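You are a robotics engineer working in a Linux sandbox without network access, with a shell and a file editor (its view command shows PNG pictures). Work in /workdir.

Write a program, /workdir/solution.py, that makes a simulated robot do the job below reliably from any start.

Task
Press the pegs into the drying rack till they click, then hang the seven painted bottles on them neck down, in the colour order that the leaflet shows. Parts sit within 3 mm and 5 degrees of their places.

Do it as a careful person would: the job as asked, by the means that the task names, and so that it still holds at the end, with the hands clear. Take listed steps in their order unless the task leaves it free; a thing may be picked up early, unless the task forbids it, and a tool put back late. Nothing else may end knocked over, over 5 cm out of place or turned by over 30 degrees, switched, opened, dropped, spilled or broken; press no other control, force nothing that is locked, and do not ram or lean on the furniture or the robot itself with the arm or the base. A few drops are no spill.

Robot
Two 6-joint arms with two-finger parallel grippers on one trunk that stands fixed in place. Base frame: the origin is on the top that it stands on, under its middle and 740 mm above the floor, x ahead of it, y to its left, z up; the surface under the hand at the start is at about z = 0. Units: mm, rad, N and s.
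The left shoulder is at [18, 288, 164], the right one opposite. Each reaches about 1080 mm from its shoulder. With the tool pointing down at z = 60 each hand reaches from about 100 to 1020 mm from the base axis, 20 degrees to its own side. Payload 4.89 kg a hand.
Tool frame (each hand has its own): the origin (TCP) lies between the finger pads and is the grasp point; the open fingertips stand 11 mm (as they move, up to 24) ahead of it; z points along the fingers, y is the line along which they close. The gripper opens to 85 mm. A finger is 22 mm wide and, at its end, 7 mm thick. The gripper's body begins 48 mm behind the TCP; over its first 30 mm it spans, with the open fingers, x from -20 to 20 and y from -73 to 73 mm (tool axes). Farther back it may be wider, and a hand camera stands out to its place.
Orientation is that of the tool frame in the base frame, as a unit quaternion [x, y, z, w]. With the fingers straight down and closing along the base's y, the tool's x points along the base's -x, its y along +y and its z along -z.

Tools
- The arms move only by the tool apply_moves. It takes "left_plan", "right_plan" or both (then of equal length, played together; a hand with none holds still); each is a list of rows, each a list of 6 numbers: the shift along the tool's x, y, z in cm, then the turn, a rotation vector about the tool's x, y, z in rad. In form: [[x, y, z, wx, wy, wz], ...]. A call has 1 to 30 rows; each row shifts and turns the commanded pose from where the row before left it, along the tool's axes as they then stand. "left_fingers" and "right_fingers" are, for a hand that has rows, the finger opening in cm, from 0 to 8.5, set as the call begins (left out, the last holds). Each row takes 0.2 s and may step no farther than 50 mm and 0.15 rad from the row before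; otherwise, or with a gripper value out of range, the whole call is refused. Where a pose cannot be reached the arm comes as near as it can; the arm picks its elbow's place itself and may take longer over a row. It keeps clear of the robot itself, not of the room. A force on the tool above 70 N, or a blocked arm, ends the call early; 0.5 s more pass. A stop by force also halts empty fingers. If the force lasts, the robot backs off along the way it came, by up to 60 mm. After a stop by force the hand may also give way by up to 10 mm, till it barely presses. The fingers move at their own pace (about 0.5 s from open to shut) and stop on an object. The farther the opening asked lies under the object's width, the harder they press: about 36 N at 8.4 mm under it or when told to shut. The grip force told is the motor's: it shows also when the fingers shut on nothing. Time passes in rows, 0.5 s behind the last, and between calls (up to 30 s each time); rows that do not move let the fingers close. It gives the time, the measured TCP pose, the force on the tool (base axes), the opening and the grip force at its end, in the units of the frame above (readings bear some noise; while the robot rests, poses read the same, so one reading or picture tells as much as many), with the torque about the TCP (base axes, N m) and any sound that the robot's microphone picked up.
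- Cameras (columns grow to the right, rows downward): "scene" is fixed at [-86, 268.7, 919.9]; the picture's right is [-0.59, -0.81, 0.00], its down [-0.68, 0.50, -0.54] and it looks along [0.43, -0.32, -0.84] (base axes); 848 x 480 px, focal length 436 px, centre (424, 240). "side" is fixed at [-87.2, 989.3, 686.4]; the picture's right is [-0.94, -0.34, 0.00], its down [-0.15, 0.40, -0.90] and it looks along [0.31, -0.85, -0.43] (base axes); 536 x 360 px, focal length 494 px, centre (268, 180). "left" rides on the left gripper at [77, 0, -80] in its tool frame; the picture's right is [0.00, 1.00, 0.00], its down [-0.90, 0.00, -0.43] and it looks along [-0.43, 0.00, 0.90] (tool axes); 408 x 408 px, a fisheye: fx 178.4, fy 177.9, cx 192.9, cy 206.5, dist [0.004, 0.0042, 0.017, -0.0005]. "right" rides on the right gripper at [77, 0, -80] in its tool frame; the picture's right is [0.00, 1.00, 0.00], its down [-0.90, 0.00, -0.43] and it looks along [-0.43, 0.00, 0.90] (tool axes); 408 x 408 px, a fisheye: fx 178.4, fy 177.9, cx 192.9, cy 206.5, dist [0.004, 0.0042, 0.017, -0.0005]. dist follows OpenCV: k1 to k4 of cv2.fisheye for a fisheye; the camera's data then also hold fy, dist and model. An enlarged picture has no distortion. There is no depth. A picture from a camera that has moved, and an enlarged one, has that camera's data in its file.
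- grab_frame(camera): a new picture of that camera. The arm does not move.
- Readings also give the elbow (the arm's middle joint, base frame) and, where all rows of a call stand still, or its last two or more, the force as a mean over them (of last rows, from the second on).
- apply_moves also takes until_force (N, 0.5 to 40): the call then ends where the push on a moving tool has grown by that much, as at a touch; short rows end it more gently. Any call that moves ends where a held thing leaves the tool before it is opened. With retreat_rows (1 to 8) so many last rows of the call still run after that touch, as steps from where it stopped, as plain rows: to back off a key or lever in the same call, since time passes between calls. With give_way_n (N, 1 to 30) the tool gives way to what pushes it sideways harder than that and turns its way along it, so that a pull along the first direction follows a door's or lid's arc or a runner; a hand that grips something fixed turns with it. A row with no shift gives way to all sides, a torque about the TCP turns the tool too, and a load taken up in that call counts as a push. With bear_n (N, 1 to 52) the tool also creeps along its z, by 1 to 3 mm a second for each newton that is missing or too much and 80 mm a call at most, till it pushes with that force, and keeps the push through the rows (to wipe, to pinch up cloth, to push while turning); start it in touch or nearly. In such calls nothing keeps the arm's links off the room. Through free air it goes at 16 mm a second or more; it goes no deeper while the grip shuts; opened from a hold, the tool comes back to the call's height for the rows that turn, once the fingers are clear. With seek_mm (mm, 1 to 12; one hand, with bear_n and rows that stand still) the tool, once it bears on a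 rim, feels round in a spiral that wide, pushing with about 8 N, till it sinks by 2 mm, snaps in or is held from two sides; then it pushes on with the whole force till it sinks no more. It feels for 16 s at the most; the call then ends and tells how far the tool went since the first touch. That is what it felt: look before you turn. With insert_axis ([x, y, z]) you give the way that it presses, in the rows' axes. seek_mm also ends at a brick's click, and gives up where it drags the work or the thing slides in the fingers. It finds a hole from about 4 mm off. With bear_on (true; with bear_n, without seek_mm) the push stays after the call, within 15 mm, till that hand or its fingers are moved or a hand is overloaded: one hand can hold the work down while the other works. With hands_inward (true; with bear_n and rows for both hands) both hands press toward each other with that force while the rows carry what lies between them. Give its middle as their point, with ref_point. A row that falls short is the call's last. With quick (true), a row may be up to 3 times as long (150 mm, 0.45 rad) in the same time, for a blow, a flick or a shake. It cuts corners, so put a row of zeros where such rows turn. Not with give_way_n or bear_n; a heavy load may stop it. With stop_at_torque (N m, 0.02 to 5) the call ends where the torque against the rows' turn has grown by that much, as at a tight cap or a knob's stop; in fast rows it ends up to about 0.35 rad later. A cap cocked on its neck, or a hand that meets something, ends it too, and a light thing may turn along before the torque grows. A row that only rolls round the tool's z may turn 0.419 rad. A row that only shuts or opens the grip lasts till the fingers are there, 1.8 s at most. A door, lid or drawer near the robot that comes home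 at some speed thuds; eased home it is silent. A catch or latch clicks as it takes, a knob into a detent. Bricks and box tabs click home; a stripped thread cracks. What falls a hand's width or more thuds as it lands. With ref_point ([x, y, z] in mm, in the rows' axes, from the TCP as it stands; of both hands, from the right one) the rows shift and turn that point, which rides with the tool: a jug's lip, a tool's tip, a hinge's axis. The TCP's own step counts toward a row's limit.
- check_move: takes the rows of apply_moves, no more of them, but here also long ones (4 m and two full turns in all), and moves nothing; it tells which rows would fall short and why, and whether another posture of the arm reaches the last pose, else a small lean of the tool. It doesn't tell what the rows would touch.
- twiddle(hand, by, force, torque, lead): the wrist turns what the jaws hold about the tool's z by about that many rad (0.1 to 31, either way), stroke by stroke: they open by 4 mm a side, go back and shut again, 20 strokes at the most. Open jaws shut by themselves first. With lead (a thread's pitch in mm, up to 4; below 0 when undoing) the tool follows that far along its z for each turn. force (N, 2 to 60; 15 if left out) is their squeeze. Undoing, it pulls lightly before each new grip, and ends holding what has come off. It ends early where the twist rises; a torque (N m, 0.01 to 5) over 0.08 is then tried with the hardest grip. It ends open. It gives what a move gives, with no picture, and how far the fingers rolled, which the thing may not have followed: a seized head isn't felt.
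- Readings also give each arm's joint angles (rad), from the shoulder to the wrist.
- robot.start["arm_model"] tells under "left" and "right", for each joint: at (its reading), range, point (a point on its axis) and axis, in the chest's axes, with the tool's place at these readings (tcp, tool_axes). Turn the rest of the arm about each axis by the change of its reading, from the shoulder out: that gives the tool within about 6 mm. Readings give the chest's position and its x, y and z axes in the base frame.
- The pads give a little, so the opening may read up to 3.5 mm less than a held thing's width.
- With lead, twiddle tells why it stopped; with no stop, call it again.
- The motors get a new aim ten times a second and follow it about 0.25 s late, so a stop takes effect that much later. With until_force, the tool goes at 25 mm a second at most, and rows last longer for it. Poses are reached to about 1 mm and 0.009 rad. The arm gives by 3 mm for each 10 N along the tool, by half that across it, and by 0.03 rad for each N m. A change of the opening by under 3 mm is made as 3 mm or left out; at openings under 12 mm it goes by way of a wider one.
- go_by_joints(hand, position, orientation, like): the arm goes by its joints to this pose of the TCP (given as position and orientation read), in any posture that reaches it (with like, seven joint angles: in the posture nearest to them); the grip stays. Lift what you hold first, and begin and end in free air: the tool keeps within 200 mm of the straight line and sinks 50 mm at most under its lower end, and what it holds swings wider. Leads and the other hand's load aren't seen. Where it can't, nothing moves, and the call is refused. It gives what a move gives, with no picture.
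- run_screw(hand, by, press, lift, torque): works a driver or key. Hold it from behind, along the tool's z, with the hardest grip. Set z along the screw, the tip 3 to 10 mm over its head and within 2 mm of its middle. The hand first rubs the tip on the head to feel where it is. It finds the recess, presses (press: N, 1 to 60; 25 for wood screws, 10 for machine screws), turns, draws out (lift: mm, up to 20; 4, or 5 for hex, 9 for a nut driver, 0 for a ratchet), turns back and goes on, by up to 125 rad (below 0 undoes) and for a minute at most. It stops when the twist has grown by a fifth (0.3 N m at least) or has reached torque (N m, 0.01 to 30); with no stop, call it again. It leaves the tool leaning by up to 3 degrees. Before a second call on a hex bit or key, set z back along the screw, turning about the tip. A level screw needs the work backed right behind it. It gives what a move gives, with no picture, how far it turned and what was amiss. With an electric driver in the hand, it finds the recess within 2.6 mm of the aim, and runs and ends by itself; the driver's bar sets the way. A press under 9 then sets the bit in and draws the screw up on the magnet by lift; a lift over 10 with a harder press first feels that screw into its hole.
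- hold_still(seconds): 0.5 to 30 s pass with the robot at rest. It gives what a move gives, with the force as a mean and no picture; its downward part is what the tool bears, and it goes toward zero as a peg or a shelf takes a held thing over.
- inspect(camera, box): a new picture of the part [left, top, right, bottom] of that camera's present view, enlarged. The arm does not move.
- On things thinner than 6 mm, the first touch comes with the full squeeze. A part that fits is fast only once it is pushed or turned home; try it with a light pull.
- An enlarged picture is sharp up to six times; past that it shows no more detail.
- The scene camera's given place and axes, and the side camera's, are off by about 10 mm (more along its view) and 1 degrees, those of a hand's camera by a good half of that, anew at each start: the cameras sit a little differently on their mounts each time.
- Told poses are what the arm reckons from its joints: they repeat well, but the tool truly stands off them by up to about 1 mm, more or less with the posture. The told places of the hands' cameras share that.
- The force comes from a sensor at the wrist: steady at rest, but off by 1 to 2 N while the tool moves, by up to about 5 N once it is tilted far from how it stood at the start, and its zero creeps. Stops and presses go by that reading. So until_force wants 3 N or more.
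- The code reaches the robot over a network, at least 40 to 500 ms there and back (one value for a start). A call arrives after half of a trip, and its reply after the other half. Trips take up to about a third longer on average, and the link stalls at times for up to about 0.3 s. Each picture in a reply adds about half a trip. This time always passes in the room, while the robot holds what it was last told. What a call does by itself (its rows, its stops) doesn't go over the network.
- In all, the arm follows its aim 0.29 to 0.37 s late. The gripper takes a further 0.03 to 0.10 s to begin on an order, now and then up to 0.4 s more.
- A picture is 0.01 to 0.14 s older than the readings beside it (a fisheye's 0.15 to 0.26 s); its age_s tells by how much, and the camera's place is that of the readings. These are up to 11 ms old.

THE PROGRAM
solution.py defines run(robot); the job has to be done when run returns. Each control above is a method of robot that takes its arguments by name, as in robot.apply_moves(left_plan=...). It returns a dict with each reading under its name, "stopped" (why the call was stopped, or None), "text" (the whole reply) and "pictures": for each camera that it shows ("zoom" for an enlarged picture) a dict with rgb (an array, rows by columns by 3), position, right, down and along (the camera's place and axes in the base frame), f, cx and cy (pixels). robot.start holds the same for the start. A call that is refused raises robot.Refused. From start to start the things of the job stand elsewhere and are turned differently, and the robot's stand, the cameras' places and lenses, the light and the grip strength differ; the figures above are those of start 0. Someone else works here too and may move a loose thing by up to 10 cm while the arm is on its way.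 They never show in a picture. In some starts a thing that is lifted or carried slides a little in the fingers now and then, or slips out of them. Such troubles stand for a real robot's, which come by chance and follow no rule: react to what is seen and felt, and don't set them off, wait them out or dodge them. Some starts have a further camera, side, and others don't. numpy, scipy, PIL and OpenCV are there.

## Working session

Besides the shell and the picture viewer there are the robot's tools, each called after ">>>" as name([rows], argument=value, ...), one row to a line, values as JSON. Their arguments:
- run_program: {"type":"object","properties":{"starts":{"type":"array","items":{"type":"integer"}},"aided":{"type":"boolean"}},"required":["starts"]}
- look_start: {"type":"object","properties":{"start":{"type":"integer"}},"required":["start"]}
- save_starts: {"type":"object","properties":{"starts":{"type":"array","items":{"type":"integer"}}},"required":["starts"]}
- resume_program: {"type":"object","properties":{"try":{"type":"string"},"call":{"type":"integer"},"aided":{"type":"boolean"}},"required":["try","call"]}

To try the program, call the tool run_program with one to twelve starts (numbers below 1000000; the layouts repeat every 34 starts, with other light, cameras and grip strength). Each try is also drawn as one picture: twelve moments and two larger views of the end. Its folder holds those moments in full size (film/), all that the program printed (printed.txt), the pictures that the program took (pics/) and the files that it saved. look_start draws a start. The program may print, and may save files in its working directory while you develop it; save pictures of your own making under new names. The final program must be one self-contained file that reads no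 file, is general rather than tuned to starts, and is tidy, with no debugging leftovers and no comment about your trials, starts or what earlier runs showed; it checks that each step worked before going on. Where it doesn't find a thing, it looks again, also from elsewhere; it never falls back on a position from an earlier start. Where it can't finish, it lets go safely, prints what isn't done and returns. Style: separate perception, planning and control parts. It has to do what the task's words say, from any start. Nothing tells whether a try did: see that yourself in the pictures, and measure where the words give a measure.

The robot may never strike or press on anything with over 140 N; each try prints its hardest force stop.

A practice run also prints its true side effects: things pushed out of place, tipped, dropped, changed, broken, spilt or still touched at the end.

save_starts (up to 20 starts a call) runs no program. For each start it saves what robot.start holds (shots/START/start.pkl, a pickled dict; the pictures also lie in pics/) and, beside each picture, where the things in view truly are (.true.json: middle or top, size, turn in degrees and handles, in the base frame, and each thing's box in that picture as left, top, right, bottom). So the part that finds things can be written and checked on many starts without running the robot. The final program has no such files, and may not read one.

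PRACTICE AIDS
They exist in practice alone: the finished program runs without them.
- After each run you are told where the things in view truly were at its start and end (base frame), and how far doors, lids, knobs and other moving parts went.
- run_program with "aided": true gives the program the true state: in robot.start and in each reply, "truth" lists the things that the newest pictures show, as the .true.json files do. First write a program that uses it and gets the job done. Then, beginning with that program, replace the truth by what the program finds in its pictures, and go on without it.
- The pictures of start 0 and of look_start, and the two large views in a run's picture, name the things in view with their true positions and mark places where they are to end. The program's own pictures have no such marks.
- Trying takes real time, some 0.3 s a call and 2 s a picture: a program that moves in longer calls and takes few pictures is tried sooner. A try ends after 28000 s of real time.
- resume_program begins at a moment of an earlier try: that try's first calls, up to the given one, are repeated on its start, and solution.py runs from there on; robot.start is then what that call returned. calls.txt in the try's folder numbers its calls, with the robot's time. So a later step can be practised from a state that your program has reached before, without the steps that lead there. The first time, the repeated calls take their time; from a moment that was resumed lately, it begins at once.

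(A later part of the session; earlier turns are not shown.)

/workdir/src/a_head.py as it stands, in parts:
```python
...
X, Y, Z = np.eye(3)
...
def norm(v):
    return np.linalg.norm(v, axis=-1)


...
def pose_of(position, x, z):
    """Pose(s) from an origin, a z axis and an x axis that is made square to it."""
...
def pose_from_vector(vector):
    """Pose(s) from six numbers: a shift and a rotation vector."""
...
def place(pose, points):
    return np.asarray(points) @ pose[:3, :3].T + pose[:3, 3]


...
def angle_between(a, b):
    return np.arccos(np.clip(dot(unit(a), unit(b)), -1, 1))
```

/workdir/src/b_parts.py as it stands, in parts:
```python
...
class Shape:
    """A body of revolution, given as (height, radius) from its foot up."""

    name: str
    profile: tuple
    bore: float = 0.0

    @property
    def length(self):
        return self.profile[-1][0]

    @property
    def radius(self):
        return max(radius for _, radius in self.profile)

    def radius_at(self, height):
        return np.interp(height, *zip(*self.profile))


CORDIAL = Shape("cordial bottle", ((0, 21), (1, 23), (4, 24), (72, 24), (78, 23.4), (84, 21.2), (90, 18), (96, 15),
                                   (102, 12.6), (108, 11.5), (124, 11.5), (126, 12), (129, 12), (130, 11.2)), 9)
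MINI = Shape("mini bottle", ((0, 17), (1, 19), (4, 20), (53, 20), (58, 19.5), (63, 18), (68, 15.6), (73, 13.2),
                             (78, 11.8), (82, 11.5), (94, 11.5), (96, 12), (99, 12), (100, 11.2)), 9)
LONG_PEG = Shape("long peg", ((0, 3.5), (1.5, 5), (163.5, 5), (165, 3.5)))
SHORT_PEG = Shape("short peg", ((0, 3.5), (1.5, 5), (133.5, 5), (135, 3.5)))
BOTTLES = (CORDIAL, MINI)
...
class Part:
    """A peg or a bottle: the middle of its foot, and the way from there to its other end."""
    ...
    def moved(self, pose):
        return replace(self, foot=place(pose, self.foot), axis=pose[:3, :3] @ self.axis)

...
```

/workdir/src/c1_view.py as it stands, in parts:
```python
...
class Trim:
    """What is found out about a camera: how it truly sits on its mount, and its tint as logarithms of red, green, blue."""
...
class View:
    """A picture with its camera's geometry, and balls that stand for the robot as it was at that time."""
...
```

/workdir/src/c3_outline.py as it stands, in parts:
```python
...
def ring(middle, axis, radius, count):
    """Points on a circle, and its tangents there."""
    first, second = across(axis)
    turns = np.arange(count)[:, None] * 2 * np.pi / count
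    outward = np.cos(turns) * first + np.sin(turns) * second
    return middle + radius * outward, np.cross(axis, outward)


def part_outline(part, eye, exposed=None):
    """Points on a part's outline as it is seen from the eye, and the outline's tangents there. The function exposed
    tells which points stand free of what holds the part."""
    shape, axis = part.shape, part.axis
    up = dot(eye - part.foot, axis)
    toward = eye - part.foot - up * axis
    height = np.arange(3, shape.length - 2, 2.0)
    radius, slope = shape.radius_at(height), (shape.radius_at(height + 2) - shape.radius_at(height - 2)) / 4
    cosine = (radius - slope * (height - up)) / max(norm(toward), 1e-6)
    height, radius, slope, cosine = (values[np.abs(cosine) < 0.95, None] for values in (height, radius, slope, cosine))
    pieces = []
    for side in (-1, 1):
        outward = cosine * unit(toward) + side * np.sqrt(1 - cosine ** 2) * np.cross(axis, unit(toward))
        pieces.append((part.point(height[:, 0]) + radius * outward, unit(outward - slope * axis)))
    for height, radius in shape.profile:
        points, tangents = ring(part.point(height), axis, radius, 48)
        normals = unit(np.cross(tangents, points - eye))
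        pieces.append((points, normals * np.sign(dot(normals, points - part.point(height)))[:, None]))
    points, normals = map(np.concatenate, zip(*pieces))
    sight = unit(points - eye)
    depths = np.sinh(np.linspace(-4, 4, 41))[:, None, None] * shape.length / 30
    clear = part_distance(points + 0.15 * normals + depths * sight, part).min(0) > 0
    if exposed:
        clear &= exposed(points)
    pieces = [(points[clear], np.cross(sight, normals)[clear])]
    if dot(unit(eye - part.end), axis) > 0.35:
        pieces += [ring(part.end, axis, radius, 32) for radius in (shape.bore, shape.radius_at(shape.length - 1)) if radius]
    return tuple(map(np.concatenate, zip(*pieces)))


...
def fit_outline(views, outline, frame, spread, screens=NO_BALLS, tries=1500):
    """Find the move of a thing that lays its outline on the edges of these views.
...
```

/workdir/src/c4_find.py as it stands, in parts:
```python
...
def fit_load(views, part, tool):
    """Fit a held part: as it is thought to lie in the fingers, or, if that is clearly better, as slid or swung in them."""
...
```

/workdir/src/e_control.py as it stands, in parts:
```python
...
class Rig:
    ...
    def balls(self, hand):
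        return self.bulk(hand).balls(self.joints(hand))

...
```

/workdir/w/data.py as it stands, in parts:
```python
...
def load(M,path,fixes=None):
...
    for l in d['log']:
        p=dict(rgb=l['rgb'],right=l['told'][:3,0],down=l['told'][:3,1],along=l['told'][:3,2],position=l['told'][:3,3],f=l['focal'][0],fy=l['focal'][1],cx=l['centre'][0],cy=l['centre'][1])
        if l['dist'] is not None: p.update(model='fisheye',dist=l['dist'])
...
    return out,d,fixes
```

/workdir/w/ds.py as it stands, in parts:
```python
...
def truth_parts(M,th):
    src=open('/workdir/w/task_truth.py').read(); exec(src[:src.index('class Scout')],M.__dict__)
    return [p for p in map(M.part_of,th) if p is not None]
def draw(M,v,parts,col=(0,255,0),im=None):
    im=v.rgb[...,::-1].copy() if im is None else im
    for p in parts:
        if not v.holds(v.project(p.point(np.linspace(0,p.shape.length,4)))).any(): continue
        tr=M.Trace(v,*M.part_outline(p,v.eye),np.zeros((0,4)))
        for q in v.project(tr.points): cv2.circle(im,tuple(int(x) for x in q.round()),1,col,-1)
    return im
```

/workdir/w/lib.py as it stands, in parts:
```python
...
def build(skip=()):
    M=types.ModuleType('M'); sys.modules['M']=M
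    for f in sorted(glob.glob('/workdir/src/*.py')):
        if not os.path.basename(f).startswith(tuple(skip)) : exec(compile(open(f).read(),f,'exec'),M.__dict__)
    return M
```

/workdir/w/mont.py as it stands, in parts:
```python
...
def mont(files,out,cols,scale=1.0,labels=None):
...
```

```bash
cd /workdir; cat w/p8.py; cat w/lib.py; cat w/mont.py; head -c 6000 runs/012_start81/out.txt
```

```text
from ds import *
import sys
M=build(); S={s.name:s for s in M.BOTTLES+M.PEGS}; R=[]; ims=[]
for run in RUNS[int(sys.argv[1]):int(sys.argv[2])]:
    V,d,fx=get(M,run)
    for i,v in enumerate(V):
        if v.tag!='load' or not isinstance(v.l.get('truth'),dict): continue
        W=[v] if v.camera==v.extra[3] else [V[i-1],v]
        p=M.Part(S[v.extra[0]],v.extra[1],v.extra[2]); tcp=W[0].tcp
        for w in W:
            off=w.balls[:,:3]-p.foot; w.balls=w.balls[(M.norm(np.cross(off,p.axis))>2.5)|(w.balls[:,3]>26)]
        t=v.l['truth']; q=truth_parts(M,[dict(t,tilt=t['tilt']+1e-3)])[0]
        y,ti=np.radians([t['yaw'],t['tilt']])
        if M.norm(q.middle-p.middle)>30 or (run.endswith("64") and i>100): continue
        f,fit=M.fit_part(W,p,tcp,[3,0.6,4,0.012,0.06,0.012])
        e=(f.middle-q.middle)@tcp[:3,:3]; e0=(p.middle-q.middle)@tcp[:3,:3]
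        tl=lambda a:np.degrees(M.angle_between(a.axis,M.Z))
        la=p.axis@tcp[:3,:3]
        kind=('peg' if p.shape in M.PEGS else 'bot', len(W), 'base' if la[2]>0.7 else 'top' if la[2]<-0.65 else 'side')
        R.append((kind,np.r_[e,tl(f)-t['tilt']],np.r_[e0,tl(p)-t['tilt']],fit.clarity,fit.seen,run,i,cv2.resize(draw(M,W[0],[f]),(408,408))))
pickle.dump(R,open(f'/tmp/x/p8_{sys.argv[1]}.pkl','wb'))
import sys,types,glob,os
sys.path[:0]=['/workdir','/workdir/w']
def build(skip=()):
    M=types.ModuleType('M'); sys.modules['M']=M
    for f in sorted(glob.glob('/workdir/src/*.py')):
        if not os.path.basename(f).startswith(tuple(skip)) : exec(compile(open(f).read(),f,'exec'),M.__dict__)
    return M
import sys,cv2,numpy as np
def mont(files,out,cols,scale=1.0,labels=None):
    ims=[cv2.imread(f) if isinstance(f,str) else f for f in files]
    h=max(i.shape[0] for i in ims); w=max(i.shape[1] for i in ims)
    rows=(len(ims)+cols-1)//cols
    M=np.zeros((rows*h,cols*w,3),np.uint8)
    for k,i in enumerate(ims):
        i=i.copy()
        if labels: cv2.putText(i,str(labels[k]),(5,20),0,0.7,(0,255,255),2)
        M[k//cols*h:k//cols*h+i.shape[0],k%cols*w:k%cols*w+i.shape[1]]=i
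    if scale!=1: M=cv2.resize(M,None,fx=scale,fy=scale,interpolation=cv2.INTER_AREA if scale<1 else cv2.INTER_CUBIC)
    cv2.imwrite(out,M)
89 calibrate [280.8 265.4  28.1] -0.08 {'left': 8, 'right': 5}
171 search ['black', 'pink', 'black', 'pink', 'white', 'blue', 'pink'] missing [] [('pink cordial bottle', [319.0, 21.0, 74.0], ''), ('black cordial bottle', [539.0, -180.0, 65.0], ''), ('black cordial bottle', [412.0, -78.0, 74.0], ''), ('pink mini bottle', [141.0, -206.0, 20.0], 'L'), ('pink mini bottle', [139.0, -153.0, 20.0], 'L'), ('white mini bottle', [275.0, -300.0, 20.0], 'L'), ('blue mini bottle', [416.0, 2.0, 59.0], '')]
171 next_errand ==== 0 long peg [460.   9.  94.] left 143 [ 0.  0. -1.] > left [ 0.  0. -1.]
185 confirm c0.77/1.0 [ 0.6 -1.  -0.3] err [ 0.7 -0.6 -0.8] tilt 0.1/0
203 fit_load 1 c0.86/0.9 foot [-2.3 -0.2  7.4] end [-8.5 -0.2  7.5] err [-1.5  5.6 -7.6] tilt 2.5/0
203 sight_place c0.70/1.0 [0.5 0.1 0. ]
206 fit_load 1 c0.85/0.9 foot [ 0.3 -0.4 -0. ] end [-0.2 -0.2 -0. ] err [-1.5  5.9 -7.4] tilt 0.1/2
206 sight_place c0.70/1.0 [ 0.2  0.  -0. ]
212 feel short [ 0.3 -0.1 12.6] F [0.5 0.  0.8]
224 press False z 117.4 F [0.8 0.  0.1]
227 next_errand ==== 1 long peg [ 460. -117.   94.] left 143 [ 0.  0. -1.] > left [ 0.  0. -1.]
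236 confirm c0.76/1.0 [ 0.7 -1.  -0.3] err [ 1.  -0.7 -0.8] tilt 0.1/0
255 fit_load 1 c0.84/0.9 foot [-3.  -1.1  8.2] end [-9.  -0.6  8.3] err [ 1.   5.5 -7.3] tilt 1.8/0
255 sight_place c0.72/1.0 [ 0.4  0.2 -0. ]
258 fit_load 1 c0.83/0.9 foot [-0.1  0.2  0.1] end [-0.2  0.1  0.1] err [ 1.   5.9 -7.6] tilt 0.4/2
258 sight_place c0.66/1.0 [ 0.2 -0.4 -0. ]
264 feel short [ 0.4  0.3 12.2] F [ 0.6 -0.4  1. ]
276 press False z 117.3 F [ 0.9 -0.1  0.2]
279 next_errand ==== 2 long peg [ 460. -159.   94.] left 143 [ 0.  0. -1.] > left [ 0.  0. -1.]
284 confirm c0.81/1.0 [ 0.4 -0.9 -0.4] err [ 0.7 -0.5 -0.9] tilt 0.1/0
303 fit_load 1 c0.73/0.8 foot [-0.2 -0.4  0.1] end [-0.1 -0.1  0.1] err [ 0.4 -0.2 -0.1] tilt 0.2/0
303 sight_place c0.75/1.0 [-0.   0.2  0. ]
309 feel short [0.  0.3 9.7] F [ 0.3  0.4 -4.8]
318 feel short [-0.2 -0.  19.6] F [ 0.4 -0.3  0. ]
321 press True z 171.7 F [ 0.8 -0.3 31.1]
323 next_errand ==== 3 short peg [460.  51.  80.] left 113 [ 0.  0. -1.] > left [ 0.  0. -1.]
328 confirm c0.68/1.0 [ 1.  -0.9  0. ] err [ 1.  -0.6 -0.5] tilt 0.0/0
349 fit_load 1 c0.70/0.8 foot [0.4 0.9 0.4] end [0.9 0.6 0.4] err [ 0.9 -0.9 -0.2] tilt 0.4/0
349 sight_place c0.68/1.0 [-0.1  0.6 -0. ]
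355 feel short [-0.   0.2  3.6] F [ 0.5 -0.3  0. ]
364 feel short [-0.5  0.2 19.7] F [0.  0.3 0.1]
366 press True z 141.5 F [ 0.6 -0.1 36.4]
368 next_errand ==== 4 short peg [ 460. -201.   80.] right 113 [ 0.  0. -1.] > right [ 0.  0. -1.]
374 confirm c0.78/1.0 [-0.4  0.4 -0.1] err [-0.   0.7 -0.6] tilt 0.1/0
Trying again: there is no free way for the right arm.
Trying again: there is no free way for the right arm.
412 fit_load 1 c0.69/0.8 foot [ 0.8  0.6 -0.2] end [-0.2  0.3 -0.2] err [ 0.4 -0.6 -0.9] tilt 0.3/0
412 sight_place c0.89/1.0 [ 0.1 -0.3  0. ]
428 feel short [ 0.1 -0.6 20.2] F [-0.1 -0.3 -0.5]
430 press True z 141.3 F [-0.2 -0.1 32.5]
432 next_errand ==== 5 short peg [460. -33.  80.] right 113 [ 0.  0. -1.] > right [ 0.  0. -1.]
438 confirm c0.80/1.0 [0.9 0.4 0.2] err [ 0.1  0.7 -0.3] tilt 0.0/0
457 fit_load 1 c0.76/0.8 foot [-0.6  0.9 -0.5] end [-0.9  0.4 -0.5] err [ 0.9 -0.1  0.3] tilt 0.4/0
457 sight_place c0.83/1.0 [ 0.3 -0.2 -0. ]
464 feel short [-0.7 -0.8  4.7] F [-0.3 -0.2  0.2]
472 feel short [-0.2 -0.7 18.9] F [-0.1  0.3  0.4]
475 press True z 141.2 F [-0.1  0.1 33.1]
477 next_errand ==== 6 short peg [460. -75.  80.] right 113 [ 0.  0. -1.] > right [ 0.  0. -1.]
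482 confirm c0.75/1.0 [0.9 0.3 0.2] err [ 0.1  0.7 -0.3] tilt 0.1/0
500 fit_load 1 c0.75/0.8 foot [-0.5  0.9 -0. ] end [-0.4  0.6 -0. ] err [0.6 0.  0. ] tilt 0.4/0
500 sight_place c0.85/1.0 [0.  0.4 0. ]
507 feel short [-0.  -0.   4.2] F [-0.4 -0.2 -1.1]
515 feel short [ 0.   0.1 19.6] F [0.2 0.1 0.8]
518 press True z 141.5 F [-0.1  0.1 34.4]
520 next_errand ==== 0 black cordial bottle [412. -78.  74.] right 121 [ 0.  0. -1.] > left [0. 0. 1.]
525 confirm c0.90/1.0 [0.3 1.6 0.3] err [0.3 1.  0.3] tilt 0.1/0
549 fit_load 2 c0.71/1.8 foot [-0.5  1.4  1.1] end [-0.4  1.   1.1] err [0.8 1.1 0.2] tilt 64.4/64
571 fit_load 1 c0.83/1.0 foot [2.3 0.  1.4] end [ 1.  -0.2  1.4] err [ 0.8 -0.4 -1.1] tilt 179.5/180
571 sight_place c0.08/1.0 [0. 0. 0.]
584 next_errand ==== 1 pink cordial bottle [319.  21.  74.] right 121 [ 0.  0. -1.] > left [0. 0. 1.]
589 confirm c0.88/1.0 [0.7 0.4 0.6] err [0.2 1.2 0.7] tilt 0.1/0
615 fit_load 2 c0.70/1.8 foot [0.2 1.  1.3] end [-0.3  1.1  1.3] err [0.9 0.4 1.2] tilt 70.7/70
635 fit_load 1 c0.85/1.0 foot [ 1.4 -0.4  1.5] end [ 0.3 -0.8  1.5] err [ 0.9 -0.7 -0.2] tilt 179.6/180
635 sight_place c0.07/1.0 [0. 0. 0.]
648 next_errand ==== 2 black cordial bottle [ 539. -180.   65.] right 121 [ 0.  0. -1.] > left [0. 0. 1.]
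654 confirm c0.88/1.0 [0.4 0.7 0. ] err [0.9 0.8 0.1] tilt 0.0/0
677 fit_load 2 c0.70/1.9 foot [-0.3  0.1  0.9] end [-0.1  0.3  0.9] err [0.1 1.  0.4] tilt 120.1/120
696 fit_load 1 c0.82/1.0 foot [ 1.2 -0.4  1.2] end [ 0.8 -0.4  1.2] err [ 0.7 -0.4 -1.2] tilt 179.9/179
696 sight_place c0.74/1.0 [-0.  -0.2  0. ]
706 feel short [ 0.6 -0.8  7.8] F [0.8 0.3 0.6]
710 next_errand ==== 3 pink mini bottle [ 141. -206.   20.] left 90 [ 0.9  0.  -0.3] > right [0. 0. 1.]
Setback: there is no free way for the left arm.
720 next_errand ==== 3 pink mini bottle [ 141. -206.   20.] left 90 [-0.9  0.  -0.3] > right [0. 0. 1.]
Setback: there is no free way for the left arm.
728 next_errand ==== 3 pink mini bottle [ 139. -153.   20.] left 90 [1. 0. 0.] > right [0. 0. 1.]
Setback: there is no free way for the left arm.
736 next_errand ==== 3 pink mini bottle [ 139. -153.   20.] left 90 [-1.  0.  0.] > right [0. 0. 1.]
Setback: there is no free way for the left arm.
742 next_errand ==== 3 pink mini bottle [ 139. -153.   20.] right 90 [ 0.9  0.  -0.3] > left [0.3 0.  1. ]
751 confirm c0.80/1.0 [-0.6  0.4  0.6] err [0.4 0.8 0.7] tilt 90.2/90
762 fit_load 1 c0.74/0.7 foot [-4.4  0.2  1.4] end [-4.1  0.8  2.2]
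```

```bash
cd /workdir; cat w/data.py; tail -c +6000 runs/012_start81/out.txt | cut -c1-200 | head -70
```

```text
import pickle,numpy as np
def load(M,path,fixes=None):
    d=pickle.load(open(path,'rb')); fixes={h:M.Trim() for h in M.HANDS} if fixes is None else fixes; out=[]
    for l in d['log']:
        p=dict(rgb=l['rgb'],right=l['told'][:3,0],down=l['told'][:3,1],along=l['told'][:3,2],position=l['told'][:3,3],f=l['focal'][0],fy=l['focal'][1],cx=l['centre'][0],cy=l['centre'][1])
        if l['dist'] is not None: p.update(model='fisheye',dist=l['dist'])
        v=M.View(p,l['camera'],fixes[l['camera']],l['balls'].astype(float)); v.tag=l['tag']; v.extra=l.get('extra'); v.tcp=l.get('tcp'); out.append(v)
    return out,d,fixes
] err [ 1.8  1.  -0.1] tilt 90.9/91
775 fit_load 2 c0.66/1.6 foot [ 2.1 -0.9 -0.7] end [ 1.4 -0.3 -2.6] err [-0.7 -0.8  0.2] tilt 108.1/109
795 fit_load 1 c0.75/1.0 foot [ 3.4 -0.2 -2.6] end [ 0.9 -0.1 -2. ] err [ 3.  -0.7  1.3] tilt 178.3/179
795 sight_place c0.71/1.0 [ 0.7  0.7 -0.2]
798 fit_load 1 c0.73/1.0 foot [-0.2  0.2 -0.4] end [-0.4  0.4 -0.4] err [ 3.6 -1.3  1.3] tilt 179.8/178
798 sight_place c0.71/1.0 [ 0.6  1.  -0.2]
806 feel short [ 1.1  0.8 10.6] F [ 0.9 -0.8  0.8]
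810 next_errand ==== 4 white mini bottle [ 275. -300.   20.] left 46 [-1.  0.  0.] > right [-0.3  0.   1. ]
826 confirm c0.86/1.0 [0.4 0.3 0.7] err [ 1.  -0.2  0.8] tilt 90.0/90
837 fit_load 1 c0.77/1.0 foot [ 0.7  0.8 -0.1] end [ 0.7  0.8 -0.3] err [0.4 0.6 1.3] tilt 90.2/90
852 fit_load 2 c0.75/1.9 foot [ 0.7 -0.7  0.7] end [ 0.7 -1.   1.4] err [0.8 0.7 0.6] tilt 164.6/165
882 fit_load 1 c0.78/1.0 foot [ 0.3 -0.4  1.4] end [ 0.2 -0.6  1.4] err [0.7 1.2 0. ] tilt 179.7/180
882 sight_place c0.73/0.7 [-0.9 -0.8 -0.3]
885 fit_load 1 c0.79/1.0 foot [ 0.1 -0.1  0.2] end [ 0.3 -0.1  0.3] err [0.8 1.  0.4] tilt 179.8/180
885 sight_place c0.69/0.8 [-0.8 -0.6 -0.2]
893 feel short [-2.7  0.3  8.6] F [-0.6  0.8  0.1]
897 next_errand ==== 5 blue mini bottle [416.   2.  59.] left 91 [ 0.  0. -1.] > right [0. 0. 1.]
908 confirm c0.81/1.0 [0.7 0.4 0.2] err [1.1 0.4 0.3] tilt 0.1/0
932 fit_load 2 c0.68/1.8 foot [ 0.9 -0.1  0.7] end [ 0.8 -0.1  0.7] err [-0.5 -0.7  1.3] tilt 129.2/129
957 fit_load 1 c0.82/1.0 foot [-0.1 -0.6  0.5] end [-0.4 -0.7  0.5] err [0.5 0.9 0.2] tilt 179.6/180
957 sight_place c0.73/1.0 [-0.3 -0.3  0. ]
966 feel short [-0.7  0.4  8.9] F [-0.4  0.2  0.5]
970 next_errand ==== 6 pink mini bottle [ 141. -206.   20.] left 46 [-0.9  0.  -0.3] > right [0. 0. 1.]
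Setback: the pink mini bottle is no longer in its place.
1038 search ['black', 'pink', 'black', 'pink', 'white', 'blue', 'pink'] missing [] [('pink mini bottle', [121.0, -151.0, 20.0], 'L')]
1038 next_errand ==== 6 pink mini bottle [ 121. -151.   20.] right 46 [-0.9  0.  -0.3] > left [0. 0. 1.]
1044 confirm c0.87/1.0 [-0.6 -0.5  0.5] err [0.3 0.9 0.7] tilt 90.0/90
1055 fit_load 1 c0.84/1.0 foot [-0.3 -0.8  0.7] end [-0.6 -0.6  1.5] err [0.4 1.1 0.9] tilt 90.5/91
1065 fit_load 2 c0.80/1.7 foot [0.4 0.2 0.9] end [0.4 0.1 0.7] err [-0.1  1.   0.3] tilt 122.7/123
1087 fit_load 1 c0.73/1.0 foot [0.5 0.9 0.9] end [0.2 1.2 0.9] err [1.4 0.2 0.3] tilt 179.9/180
1087 sight_place c0.86/1.0 [-0.2  0.8 -0. ]
1095 feel short [-0.7 -0.9  8.5] F [0.8 0.3 0.6]
1113 hanging_at 0 c0.08/2.6 none
1113 hanging_at 1 c0.42/2.7 none
1113 hanging_at 2 c0.86/2.9 black cordial bottle [-0.6  2.4  0.7] err [ 1.1  0.7 -0.3] tilt 179.7/180
1113 hanging_at 3 c0.81/2.7 pink mini bottle [-1.2  0.3  1. ] err [ 1.7 -0.3  0. ] tilt 179.7/180
1113 hanging_at 4 c0.70/2.8 white mini bottle [-0.5  0.1  0.6] err [ 1.3  0.5 -0.4] tilt 179.9/180
1113 hanging_at 5 c0.84/3.0 blue mini bottle [0.5 0.5 0.8] err [ 1.3  0.9 -0.1] tilt 179.9/180
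1113 hanging_at 6 c0.85/3.0 pink mini bottle [ 1.  -0.5  1. ] err [0.7 0.9 0.1] tilt 179.7/180
1123 hanging_at 0 c0.07/3.0 none
1123 hanging_at 1 c0.42/2.7 none
1230 search ['black', 'pink', 'black', 'pink', 'white', 'blue', 'pink'] missing [('cordial bottle', 'pink')] [('black cordial bottle', [451.0, 281.0, 24.0], 'L')]
1230 next_errand ==== 0 black cordial bottle [451. 281.  24.] left 60 [-0.9  0.  -0.3] > right [-0.3  0.   1. ]
1236 confirm c0.93/1.0 [-0.4 -0.4 -0.3] err [ 0.8 -0.1 -0.3] tilt 90.1/90
1248 fit_load 1 c0.77/0.8 foot [-0.5 -0.8  0.4] end [-0.4 -0.6 -0. ] err [ 0.4 -0.9 -1.4] tilt 89.9/90
1262 fit_load 2 c0.70/1.7 foot [ 0.6  0.2 -2.3] end [ 0.   0.5 -0.7] err [ 0.2  0.3 -0.1] tilt 172.0/172
1284 fit_load 1 c0.83/1.0 foot [0.6 0.3 1. ] end [-0.4  0.2  0.7] err [ 0.6  0.5 -0.1] tilt 179.7/180
1284 sight_place c0.07/0.5 [0. 0. 0.]
Setback: no part that is wanted next is in reach.
1399 search ['black', 'pink', 'black', 'pink', 'white', 'blue', 'pink'] missing [('cordial bottle', 'pink')] []
Setback: no part that is wanted next is in reach.
1502 search ['black', 'pink', 'black', 'pink', 'white', 'blue', 'pink'] missing [('cordial bottle', 'pink')] []
Setback: no part that is wanted next is in reach.
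1605 search ['black', 'pink', 'black', 'pink', 'white', 'blue', 'pink'] missing [('cordial bottle', 'pink')] []
Setback: no part that is wanted next is in reach.
1707 search ['black', 'pink', 'black', 'pink', 'white', 'blue', 'pink'] missing [('cordial bottle', 'pink')] []
Setback: no part that is wanted next is in reach.
1809 search ['black', 'pink', 'black', 'pink', 'white', 'blue', 'pink'] missing [('cordial bottle', 'pink')] []
Setback: no part that is wanted next is in reach.
1912 search ['black', 'pink', 'black', 'pink', 'white', 'blue', 'pink'] missing [('cordial bottle', 'pink')] []
Setback: no part that is wanted next is in reach.
2013 search ['black', 'pink', 'black', 'pink', 'white', 'blue', 'pink'] missing [('cordial bottle', 'pink')] []
Setback: no part that is wanted next is in reach.
2116 search ['black', 'pink', 'black', 'pink', 'white', 'blue', 'pink'] missing [('cordial bottle', 'pink')] []
Setback: no part that is wanted next is in reach.
Stopping: there were too many setbacks.
Not done: the cordial bottle for place 2 is not hung.
END 2124
```

```bash
cd /workdir/w; cat > ds2.py <<'E'
from ds import *
def get2(M,run):
    V,d,fx=data.load(M,f'/workdir/runs/{run}/log.pkl')
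    for v,l in zip(V,d['log']): v.l=l
    for h,(m,t) in d['trims'].items(): fx[h].mount=m; fx[h].tint=t
    return V,d,fx
def mk(M,t):
    S={s.name:s for s in M.BOTTLES+M.PEGS}
    return M.Part(S[t[0]],t[1],t[2],*t[3:])
E
cat > q1.py <<'E'
from ds2 import *
M=build(); ims=[]
for run in ('012_start81','012_start70'):
    V,d,fx=get2(M,run)
    L=[v for v in V if v.tag=='load'][:5]
    for v in (L[0],L[4]) if run.endswith('81') else (L[0],):
        p=mk(M,v.l['held'][v.camera]); f,fit=M.fit_load([v],p,v.tcp)
        print(v.rgb.shape,fit.clarity,v.l['gap'],[t for t in v.l['truth'] if M.norm(t['centre']-p.middle)<30],p.middle)
        ims+=[v.rgb[...,::-1].copy(),draw(M,v,[f],(0,0,255),draw(M,v,[p]))]
mont.mont(ims,'a.png',4,1.0)
E
python q1.py
```

```text
(408, 408, 3) 0.8578313253012047 10.0 [{'name': 'long peg', 'centre': [318.0, 335.0, 157.0], 'size': [10.0, 10.0, 165.0], 'yaw': -45.0, 'tilt': 0, 'foot_top_z': [75.0, 240.0]}] [317.75 335.35 156.9 ]
(408, 408, 3) 0.7295847750865052 10.0 [{'name': 'long peg', 'centre': [316.0, 196.0, 156.0], 'size': [10.0, 10.0, 165.0], 'yaw': -61.0, 'tilt': 0, 'foot_top_z': [73.0, 239.0]}] [316.15 195.7  156.  ]
(408, 408, 3) 0.8465141612200436 9.9 [{'name': 'long peg', 'centre': [317.0, 384.0, 157.0], 'size': [10.0, 10.0, 165.0], 'yaw': -30.0, 'tilt': 0, 'foot_top_z': [74.0, 239.0]}] [316.88 383.85 156.5 ]
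```

View /workdir/w/a.png

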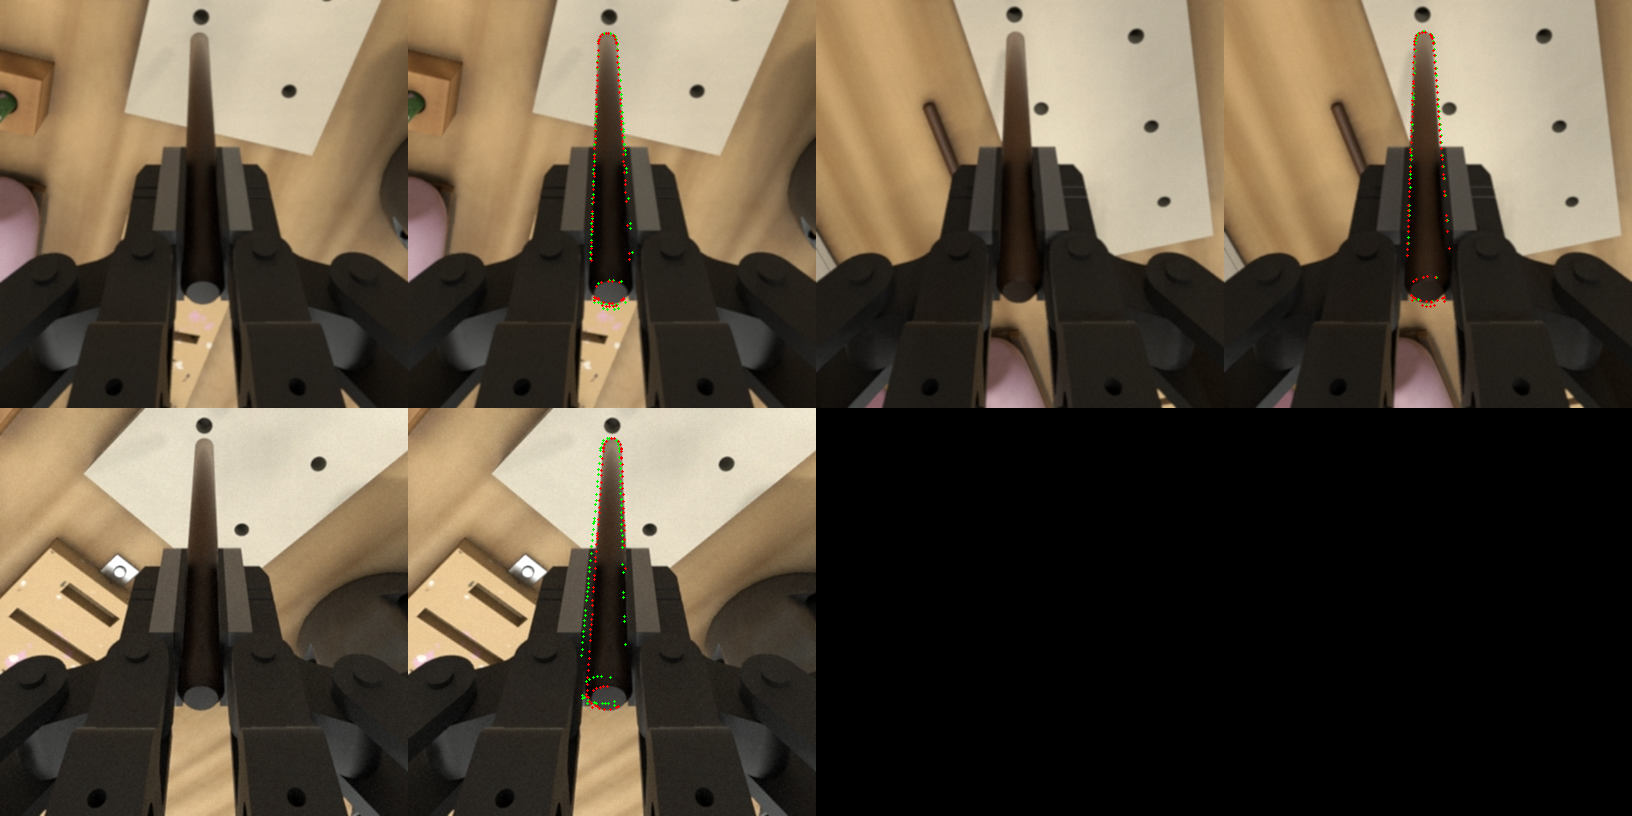

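```bash
cd /workdir/w; cat > loads.py <<'E'
from ds2 import *
def peg_loads(M,step=1):
    """(views, nominal part, tcp, name) with nominal right"""
    S={s.name:s for s in M.BOTTLES+M.PEGS}; out=[]
    for run in RUNS[:12]:
        V,d,fx=get(M,run); k=0
        for i,v in enumerate(V):
            if v.tag!='load' or not isinstance(v.l.get('truth'),dict): continue
            W=[v] if v.camera==v.extra[3] else [V[i-1],v]
            p=M.Part(S[v.extra[0]],v.extra[1],v.extra[2]); tcp=W[0].tcp
            for w in W:
                off=w.balls[:,:3]-p.foot; w.balls=w.balls[(M.norm(np.cross(off,p.axis))>2.5)|(w.balls[:,3]>26)]
            t=v.l['truth']; q=truth_parts(M,[dict(t,tilt=t['tilt']+1e-3)])[0]
            if M.norm(q.middle-p.middle)>30 or (run.endswith("64") and i>100): continue
            out.append(dict(W=[dict(rgb=w.rgb,told=w.told,focal=w.focal,centre=w.centre,dist=w.dist,balls=w.balls,camera=w.camera,trim=(w.trim.mount,w.trim.tint)) for w in W],p=(p.shape.name,p.foot,p.axis),tcp=tcp,name=f'{run} {i}',mid=q.middle,tilt=t['tilt']))
    return out
def view(M,l):
    p=dict(rgb=l['rgb'],right=l['told'][:3,0],down=l['told'][:3,1],along=l['told'][:3,2],position=l['told'][:3,3],f=l['focal'][0],fy=l['focal'][1],cx=l['centre'][0],cy=l['centre'][1])
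    if l['dist'] is not None: p.update(model='fisheye',dist=l['dist'])
    return M.View(p,l['camera'],M.Trim(*l['trim']),l['balls'].astype(float))
if __name__=='__main__':
    M=build(); L=peg_loads(M); os.makedirs('/tmp/x',exist_ok=True); pickle.dump(L,open('/tmp/x/loads.pkl','wb')); print(len(L))
    res=[]
    for l in L[::3]:
        p=mk(M,l['p'])
        if p.shape not in M.PEGS or (p.axis@l['tcp'][:3,2])>-0.98: continue
        v=view(M,l['W'][0]); row=[]
        for r in (3.4,3.7,4.0,4.3,4.6):
            f=M.fit_outline([v],lambda mv,eye:M.ring(M.place(mv,p.end),p.axis,r,32),M.pose_of(p.end,l['tcp'][:3,0],l['tcp'][:3,2]),[0.7,0.7,0,0,0,0],tries=200); row.append(f.clarity)
        res.append(row)
    print(len(res),np.mean(res,0))
E
time python loads.py
```

```text
576
81 [0.64 0.42 0.33 0.3  0.25]
real	0m6.207s
user	0m4.843s
sys	0m1.422s
```

```bash
cd /workdir; grep -n "bore" src/*.py w/t9.py w/fake.py w/task_truth.py; python - <<'E'
import re
p='src/b_parts.py'; s=open(p).read()
s=s.replace('''    """A body of revolution, given as (height, radius) from its foot up."""''','''    """A body of revolution, given as (height, radius) from its foot up, and the radii of the circles on its top."""''')
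s=s.replace("    bore: float = 0.0\n","    rims: tuple\n")
s=s.replace("(130, 11.2)), 9)","(130, 11.2)), (9, 12))").replace("(100, 11.2)), 9)","(100, 11.2)), (9, 12))")
s=s.replace("(165, 3.5)))","(165, 3.5)), (3.5,))").replace("(135, 3.5)))","(135, 3.5)), (3.5,))")
open(p,'w').write(s)
p='src/c3_outline.py'; s=open(p).read()
s=s.replace("for radius in (shape.bore, shape.radius_at(shape.length - 1)) if radius]","for radius in shape.rims]")
open(p,'w').write(s)
E
cd w; cat > q2.py <<'E'
from loads import *
M=build(); L=pickle.load(open('/tmp/x/loads.pkl','rb')); res=[]
for l in L[::2]:
    p=mk(M,l['p'])
    if p.shape not in M.PEGS or (p.axis@l['tcp'][:3,2])>-0.98: continue
    v=view(M,l['W'][0]); row=[]
    for r in (2.9,3.1,3.3,3.4,3.5,3.6):
        f=M.fit_outline([v],lambda mv,eye:M.ring(M.place(mv,p.end),p.axis,r,32),M.pose_of(p.end,l['tcp'][:3,0],l['tcp'][:3,2]),[0.7,0.7,0,0,0,0],tries=200); row.append(f.clarity)
    res.append(row)
print(len(res),np.mean(res,0))
E
python q2.py
```

```text
src/b_parts.py:13:    bore: float = 0.0
src/c3_outline.py:86:        pieces += [ring(part.end, axis, radius, 32) for radius in (shape.bore, shape.radius_at(shape.length - 1)) if radius]
121 [0.34 0.46 0.6  0.63 0.61 0.53]
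```

```bash
cd /workdir; sed -i 's/(165, 3.5)), (3.5,))/(165, 3.5)), (3.4,))/; s/(135, 3.5)), (3.5,))/(135, 3.5)), (3.4,))/' src/b_parts.py; cd w; cat > q3.py <<'E'
from loads import *
import sys
M=build(); L=pickle.load(open('/tmp/x/loads.pkl','rb')); res={}
mode=sys.argv[1]; step=int(sys.argv[2])
rng=np.random.default_rng(1)
for l in L[::step]:
    p=mk(M,l['p']); tcp=l['tcp']
    if p.shape not in M.PEGS: continue
    W=[view(M,w) for w in l['W']]
    if mode=='none': vec=np.zeros(6)
    if mode=='slide': vec=np.r_[0,0,rng.uniform(-8,-3),0,0,0]
    if mode=='swing': vec=np.r_[rng.normal()*3,0,rng.uniform(-6,0),0,rng.normal()*0.08,0]
    q=p.moved(tcp@M.pose_from_vector(vec)@np.linalg.inv(tcp))
    f,fit=M.fit_load(W,q,tcp)
    e=np.r_[(f.foot-p.foot)@tcp[:3,:3],(f.end-p.end)@tcp[:3,:3],fit.clarity]
    res.setdefault((p.shape.name,len(W)),[]).append(e)
    if np.abs(e[:6]).max()>3: print(l['name'],p.shape.name,vec,e)
for k,e in res.items():
    e=np.array(e); print(mode,k,len(e),'mean',e.mean(0),'sd',e.std(0),'minc',e[:,-1].min())
E
(python q3.py none 2 > /tmp/x/a.txt &  python q3.py slide 3 > /tmp/x/b.txt; wait); cat /tmp/x/a.txt /tmp/x/b.txt
```

```text
011_start47 41 long peg [0. 0. 0. 0. 0. 0.] [ 4.66  0.35 -0.76 -0.55  0.44 -0.68  0.82]
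011_start64 48 long peg [0. 0. 0. 0. 0. 0.] [-2.8  -1.02  3.33 -6.96 -0.69  4.51  0.85]
011_start37 61 short peg [0. 0. 0. 0. 0. 0.] [ 4.57  1.1   3.13 -1.39  1.06  1.68  0.81]
011_start61 64 short peg [0. 0. 0. 0. 0. 0.] [-11.15  -1.32   1.55  -2.36  -1.06   1.84   0.58]
none ('long peg', 1) 55 mean [-0.17  0.05  0.13 -0.31  0.09  0.15  0.78] sd [0.93 0.55 0.55 1.01 0.38 0.68 0.05] minc 0.6620227038183696
none ('short peg', 1) 74 mean [-0.23 -0.09  0.06 -0.21  0.01  0.04  0.75] sd [1.64 0.69 0.55 0.73 0.52 0.48 0.07] minc 0.5660331825037708
011_start42 45 long peg [ 0.    0.   -5.25  0.    0.    0.  ] [4.92 0.28 0.57 0.65 0.34 0.62 0.76]
011_start47 67 short peg [ 0.   0.  -6.6  0.   0.   0. ] [ 4.31 -0.44 -1.58  0.72 -0.02 -1.53  0.82]
011_start51 51 long peg [ 0.    0.   -4.38  0.    0.    0.  ] [ 4.   -0.51 -0.19  0.27 -0.48 -0.15  0.79]
011_start55 63 short peg [ 0.   0.  -7.8  0.   0.   0. ] [ 4.92  0.44 -0.04  0.87  0.28  0.02  0.83]
011_start55 67 short peg [ 0.    0.   -5.36  0.    0.    0.  ] [ 6.12 -0.12 -0.71  1.01  0.02 -0.61  0.76]
011_start64 55 short peg [ 0.    0.   -5.04  0.    0.    0.  ] [-12.31  -0.23   1.41  -4.71  -0.22   1.63   0.67]
011_start67 41 long peg [ 0.    0.   -5.45  0.    0.    0.  ] [ 5.73 -0.15 -0.51  1.05  0.26 -0.44  0.84]
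011_start67 45 long peg [ 0.    0.   -5.45  0.    0.    0.  ] [ 5.71  0.43 -0.54  0.85  0.39 -0.47  0.81]
011_start67 49 long peg [ 0.    0.   -4.23  0.    0.    0.  ] [ 3.81 -0.05  0.5   0.13  0.16  0.54  0.79]
011_start67 53 short peg [ 0.    0.   -7.26  0.    0.    0.  ] [ 5.65  0.25 -0.17  1.59  0.3  -0.11  0.82]
011_start67 61 short peg [ 0.    0.   -4.58  0.    0.    0.  ] [4.92 0.67 0.04 0.88 0.59 0.1  0.82]
011_start48 41 long peg [ 0.    0.   -6.92  0.    0.    0.  ] [-7.69 -0.48  0.17  0.83 -0.39  0.39  0.66]
011_start48 45 long peg [ 0.   0.  -4.8  0.   0.   0. ] [ 4.08 -0.36  3.13 -2.66 -0.2   3.27  0.76]
011_start48 53 short peg [ 0.    0.   -3.18  0.    0.    0.  ] [ 4.94 -0.43  0.72 -1.63 -0.1   0.88  0.77]
011_start36 41 long peg [ 0.    0.   -5.89  0.    0.    0.  ] [ 5.97  0.07 -1.83  0.91  0.24 -1.75  0.79]
011_start36 45 long peg [ 0.    0.   -5.05  0.    0.    0.  ] [ 1.42  0.35 -3.73  2.49  0.1  -3.73  0.68]
011_start36 49 long peg [ 0.    0.   -7.88  0.    0.    0.  ] [ 4.29  0.01 -2.33  2.01  0.33 -2.31  0.72]
011_start36 53 short peg [ 0.    0.   -4.63  0.    0.    0.  ] [ 0.95  0.01 -4.02  1.26  0.06 -3.93  0.65]
011_start36 57 short peg [ 0.   0.  -3.4  0.   0.   0. ] [-2.38  0.77  3.69 -4.75  0.47  3.71  0.69]
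011_start61 64 short peg [ 0.    0.   -3.87  0.    0.    0.  ] [-9.39 -1.33  1.24 -1.89 -1.16  1.45  0.6 ]
slide ('long peg', 1) 37 mean [ 0.87 -0.06 -0.41  0.39  0.03 -0.39  0.78] sd [2.56 0.5  1.28 1.02 0.36 1.29 0.07] minc 0.6269538801436066
slide ('short peg', 1) 50 mean [ 0.32 -0.09 -0.43  0.35 -0.02 -0.39  0.75] sd [2.97 0.69 1.5  1.59 0.54 1.48 0.07] minc 0.6048442906574395
```

```bash
cd /workdir/w; cat > q4.py <<'E'
from loads import *
M=build(); L=pickle.load(open('/tmp/x/loads.pkl','rb'))
for l in L:
    p=mk(M,l['p']); R=l['tcp'][:3,:3]; e=(l['mid']-p.middle); dt=l['tilt']-np.degrees(M.angle_between(p.axis,M.Z))
    if M.norm(e)>2.6 or abs(dt)>2: print(l['name'],p.shape.name[:9],len(l['W']),'tool',e@R,'world',e,'dtilt %.1f'%dt,'axis',p.axis@R,'g',-M.Z@R)
E
python q4.py | head -60; grep -h -i -E "slid|slip|left the" ../runs/0*/calls.txt ../runs/0*/printed.txt | cut -c1-200 | sort | uniq -c | head
```

```text
011_start42 99 mini bott 2 tool [-5.49 -0.5  -2.69] world [-5.13 -1.8  -2.85] dtilt 0.1 axis [-1. -0. -0.] g [-0.44 -0.9   0.  ]
011_start47 99 mini bott 1 tool [ 1.29 -0.72  2.95] world [ 1.3   0.66 -2.96] dtilt -5.7 axis [-1. -0.  0.] g [ 0.01 -0.    1.  ]
011_start47 101 mini bott 2 tool [ 0.99 -0.37  2.65] world [ 2.76 -0.57 -0.42] dtilt -3.4 axis [-1.  0. -0.] g [-0.72 -0.6   0.35]
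011_start47 102 mini bott 1 tool [ 2.57  0.07 -0.88] world [ 2.57 -0.08  0.9 ] dtilt -4.6 axis [0. 0. 1.] g [-0.01  0.    1.  ]
011_start47 103 mini bott 1 tool [ 3.35  0.09 -0.81] world [ 3.36 -0.1   0.8 ] dtilt -5.8 axis [-0. -0.  1.] g [ 0. -0.  1.]
011_start55 84 cordial b 1 tool [ 0.87 -0.71  2.7 ] world [-0.45  1.02 -2.7 ] dtilt -0.8 axis [-0.  0.  1.] g [-0. -0.  1.]
011_start55 85 cordial b 1 tool [ 0.75 -0.37  3.2 ] world [-0.15  0.82 -3.2 ] dtilt -0.8 axis [-0.  0.  1.] g [-0. -0.  1.]
011_start64 98 mini bott 1 tool [-1.22 -0.37  4.66] world [-0.2  -0.28 -4.82] dtilt 1.6 axis [ 0.26  0.   -0.97] g [-0.26 -0.01  0.97]
011_start64 100 mini bott 2 tool [ 0.25  0.34 -0.23] world [-0.18 -0.12 -0.42] dtilt -2.0 axis [ 0.26  0.   -0.97] g [ 0.85  0.44 -0.29]
011_start37 89 mini bott 1 tool [ 3.28  0.58 -0.32] world [ 2.75 -1.33 -1.37] dtilt 0.2 axis [ 0.5  -0.    0.87] g [0.5  0.   0.87]
011_start48 81 cordial b 2 tool [-4.5  -0.34 -0.82] world [-4.26 -0.74  1.53] dtilt 1.3 axis [ 0. -0. -1.] g [ 0.4   0.68 -0.61]
011_start36 103 mini bott 1 tool [0.21 0.28 1.5 ] world [ 0.2  -0.29 -1.5 ] dtilt -3.0 axis [-1. -0.  0.] g [0. 0. 1.]
011_start36 105 mini bott 2 tool [ 0.47 -0.15  1.97] world [ 1.55 -0.43 -1.24] dtilt -3.0 axis [-1.  0. -0.] g [-0.54 -0.42  0.73]
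      1 Setback: the pink cordial bottle has left the left hand.
```

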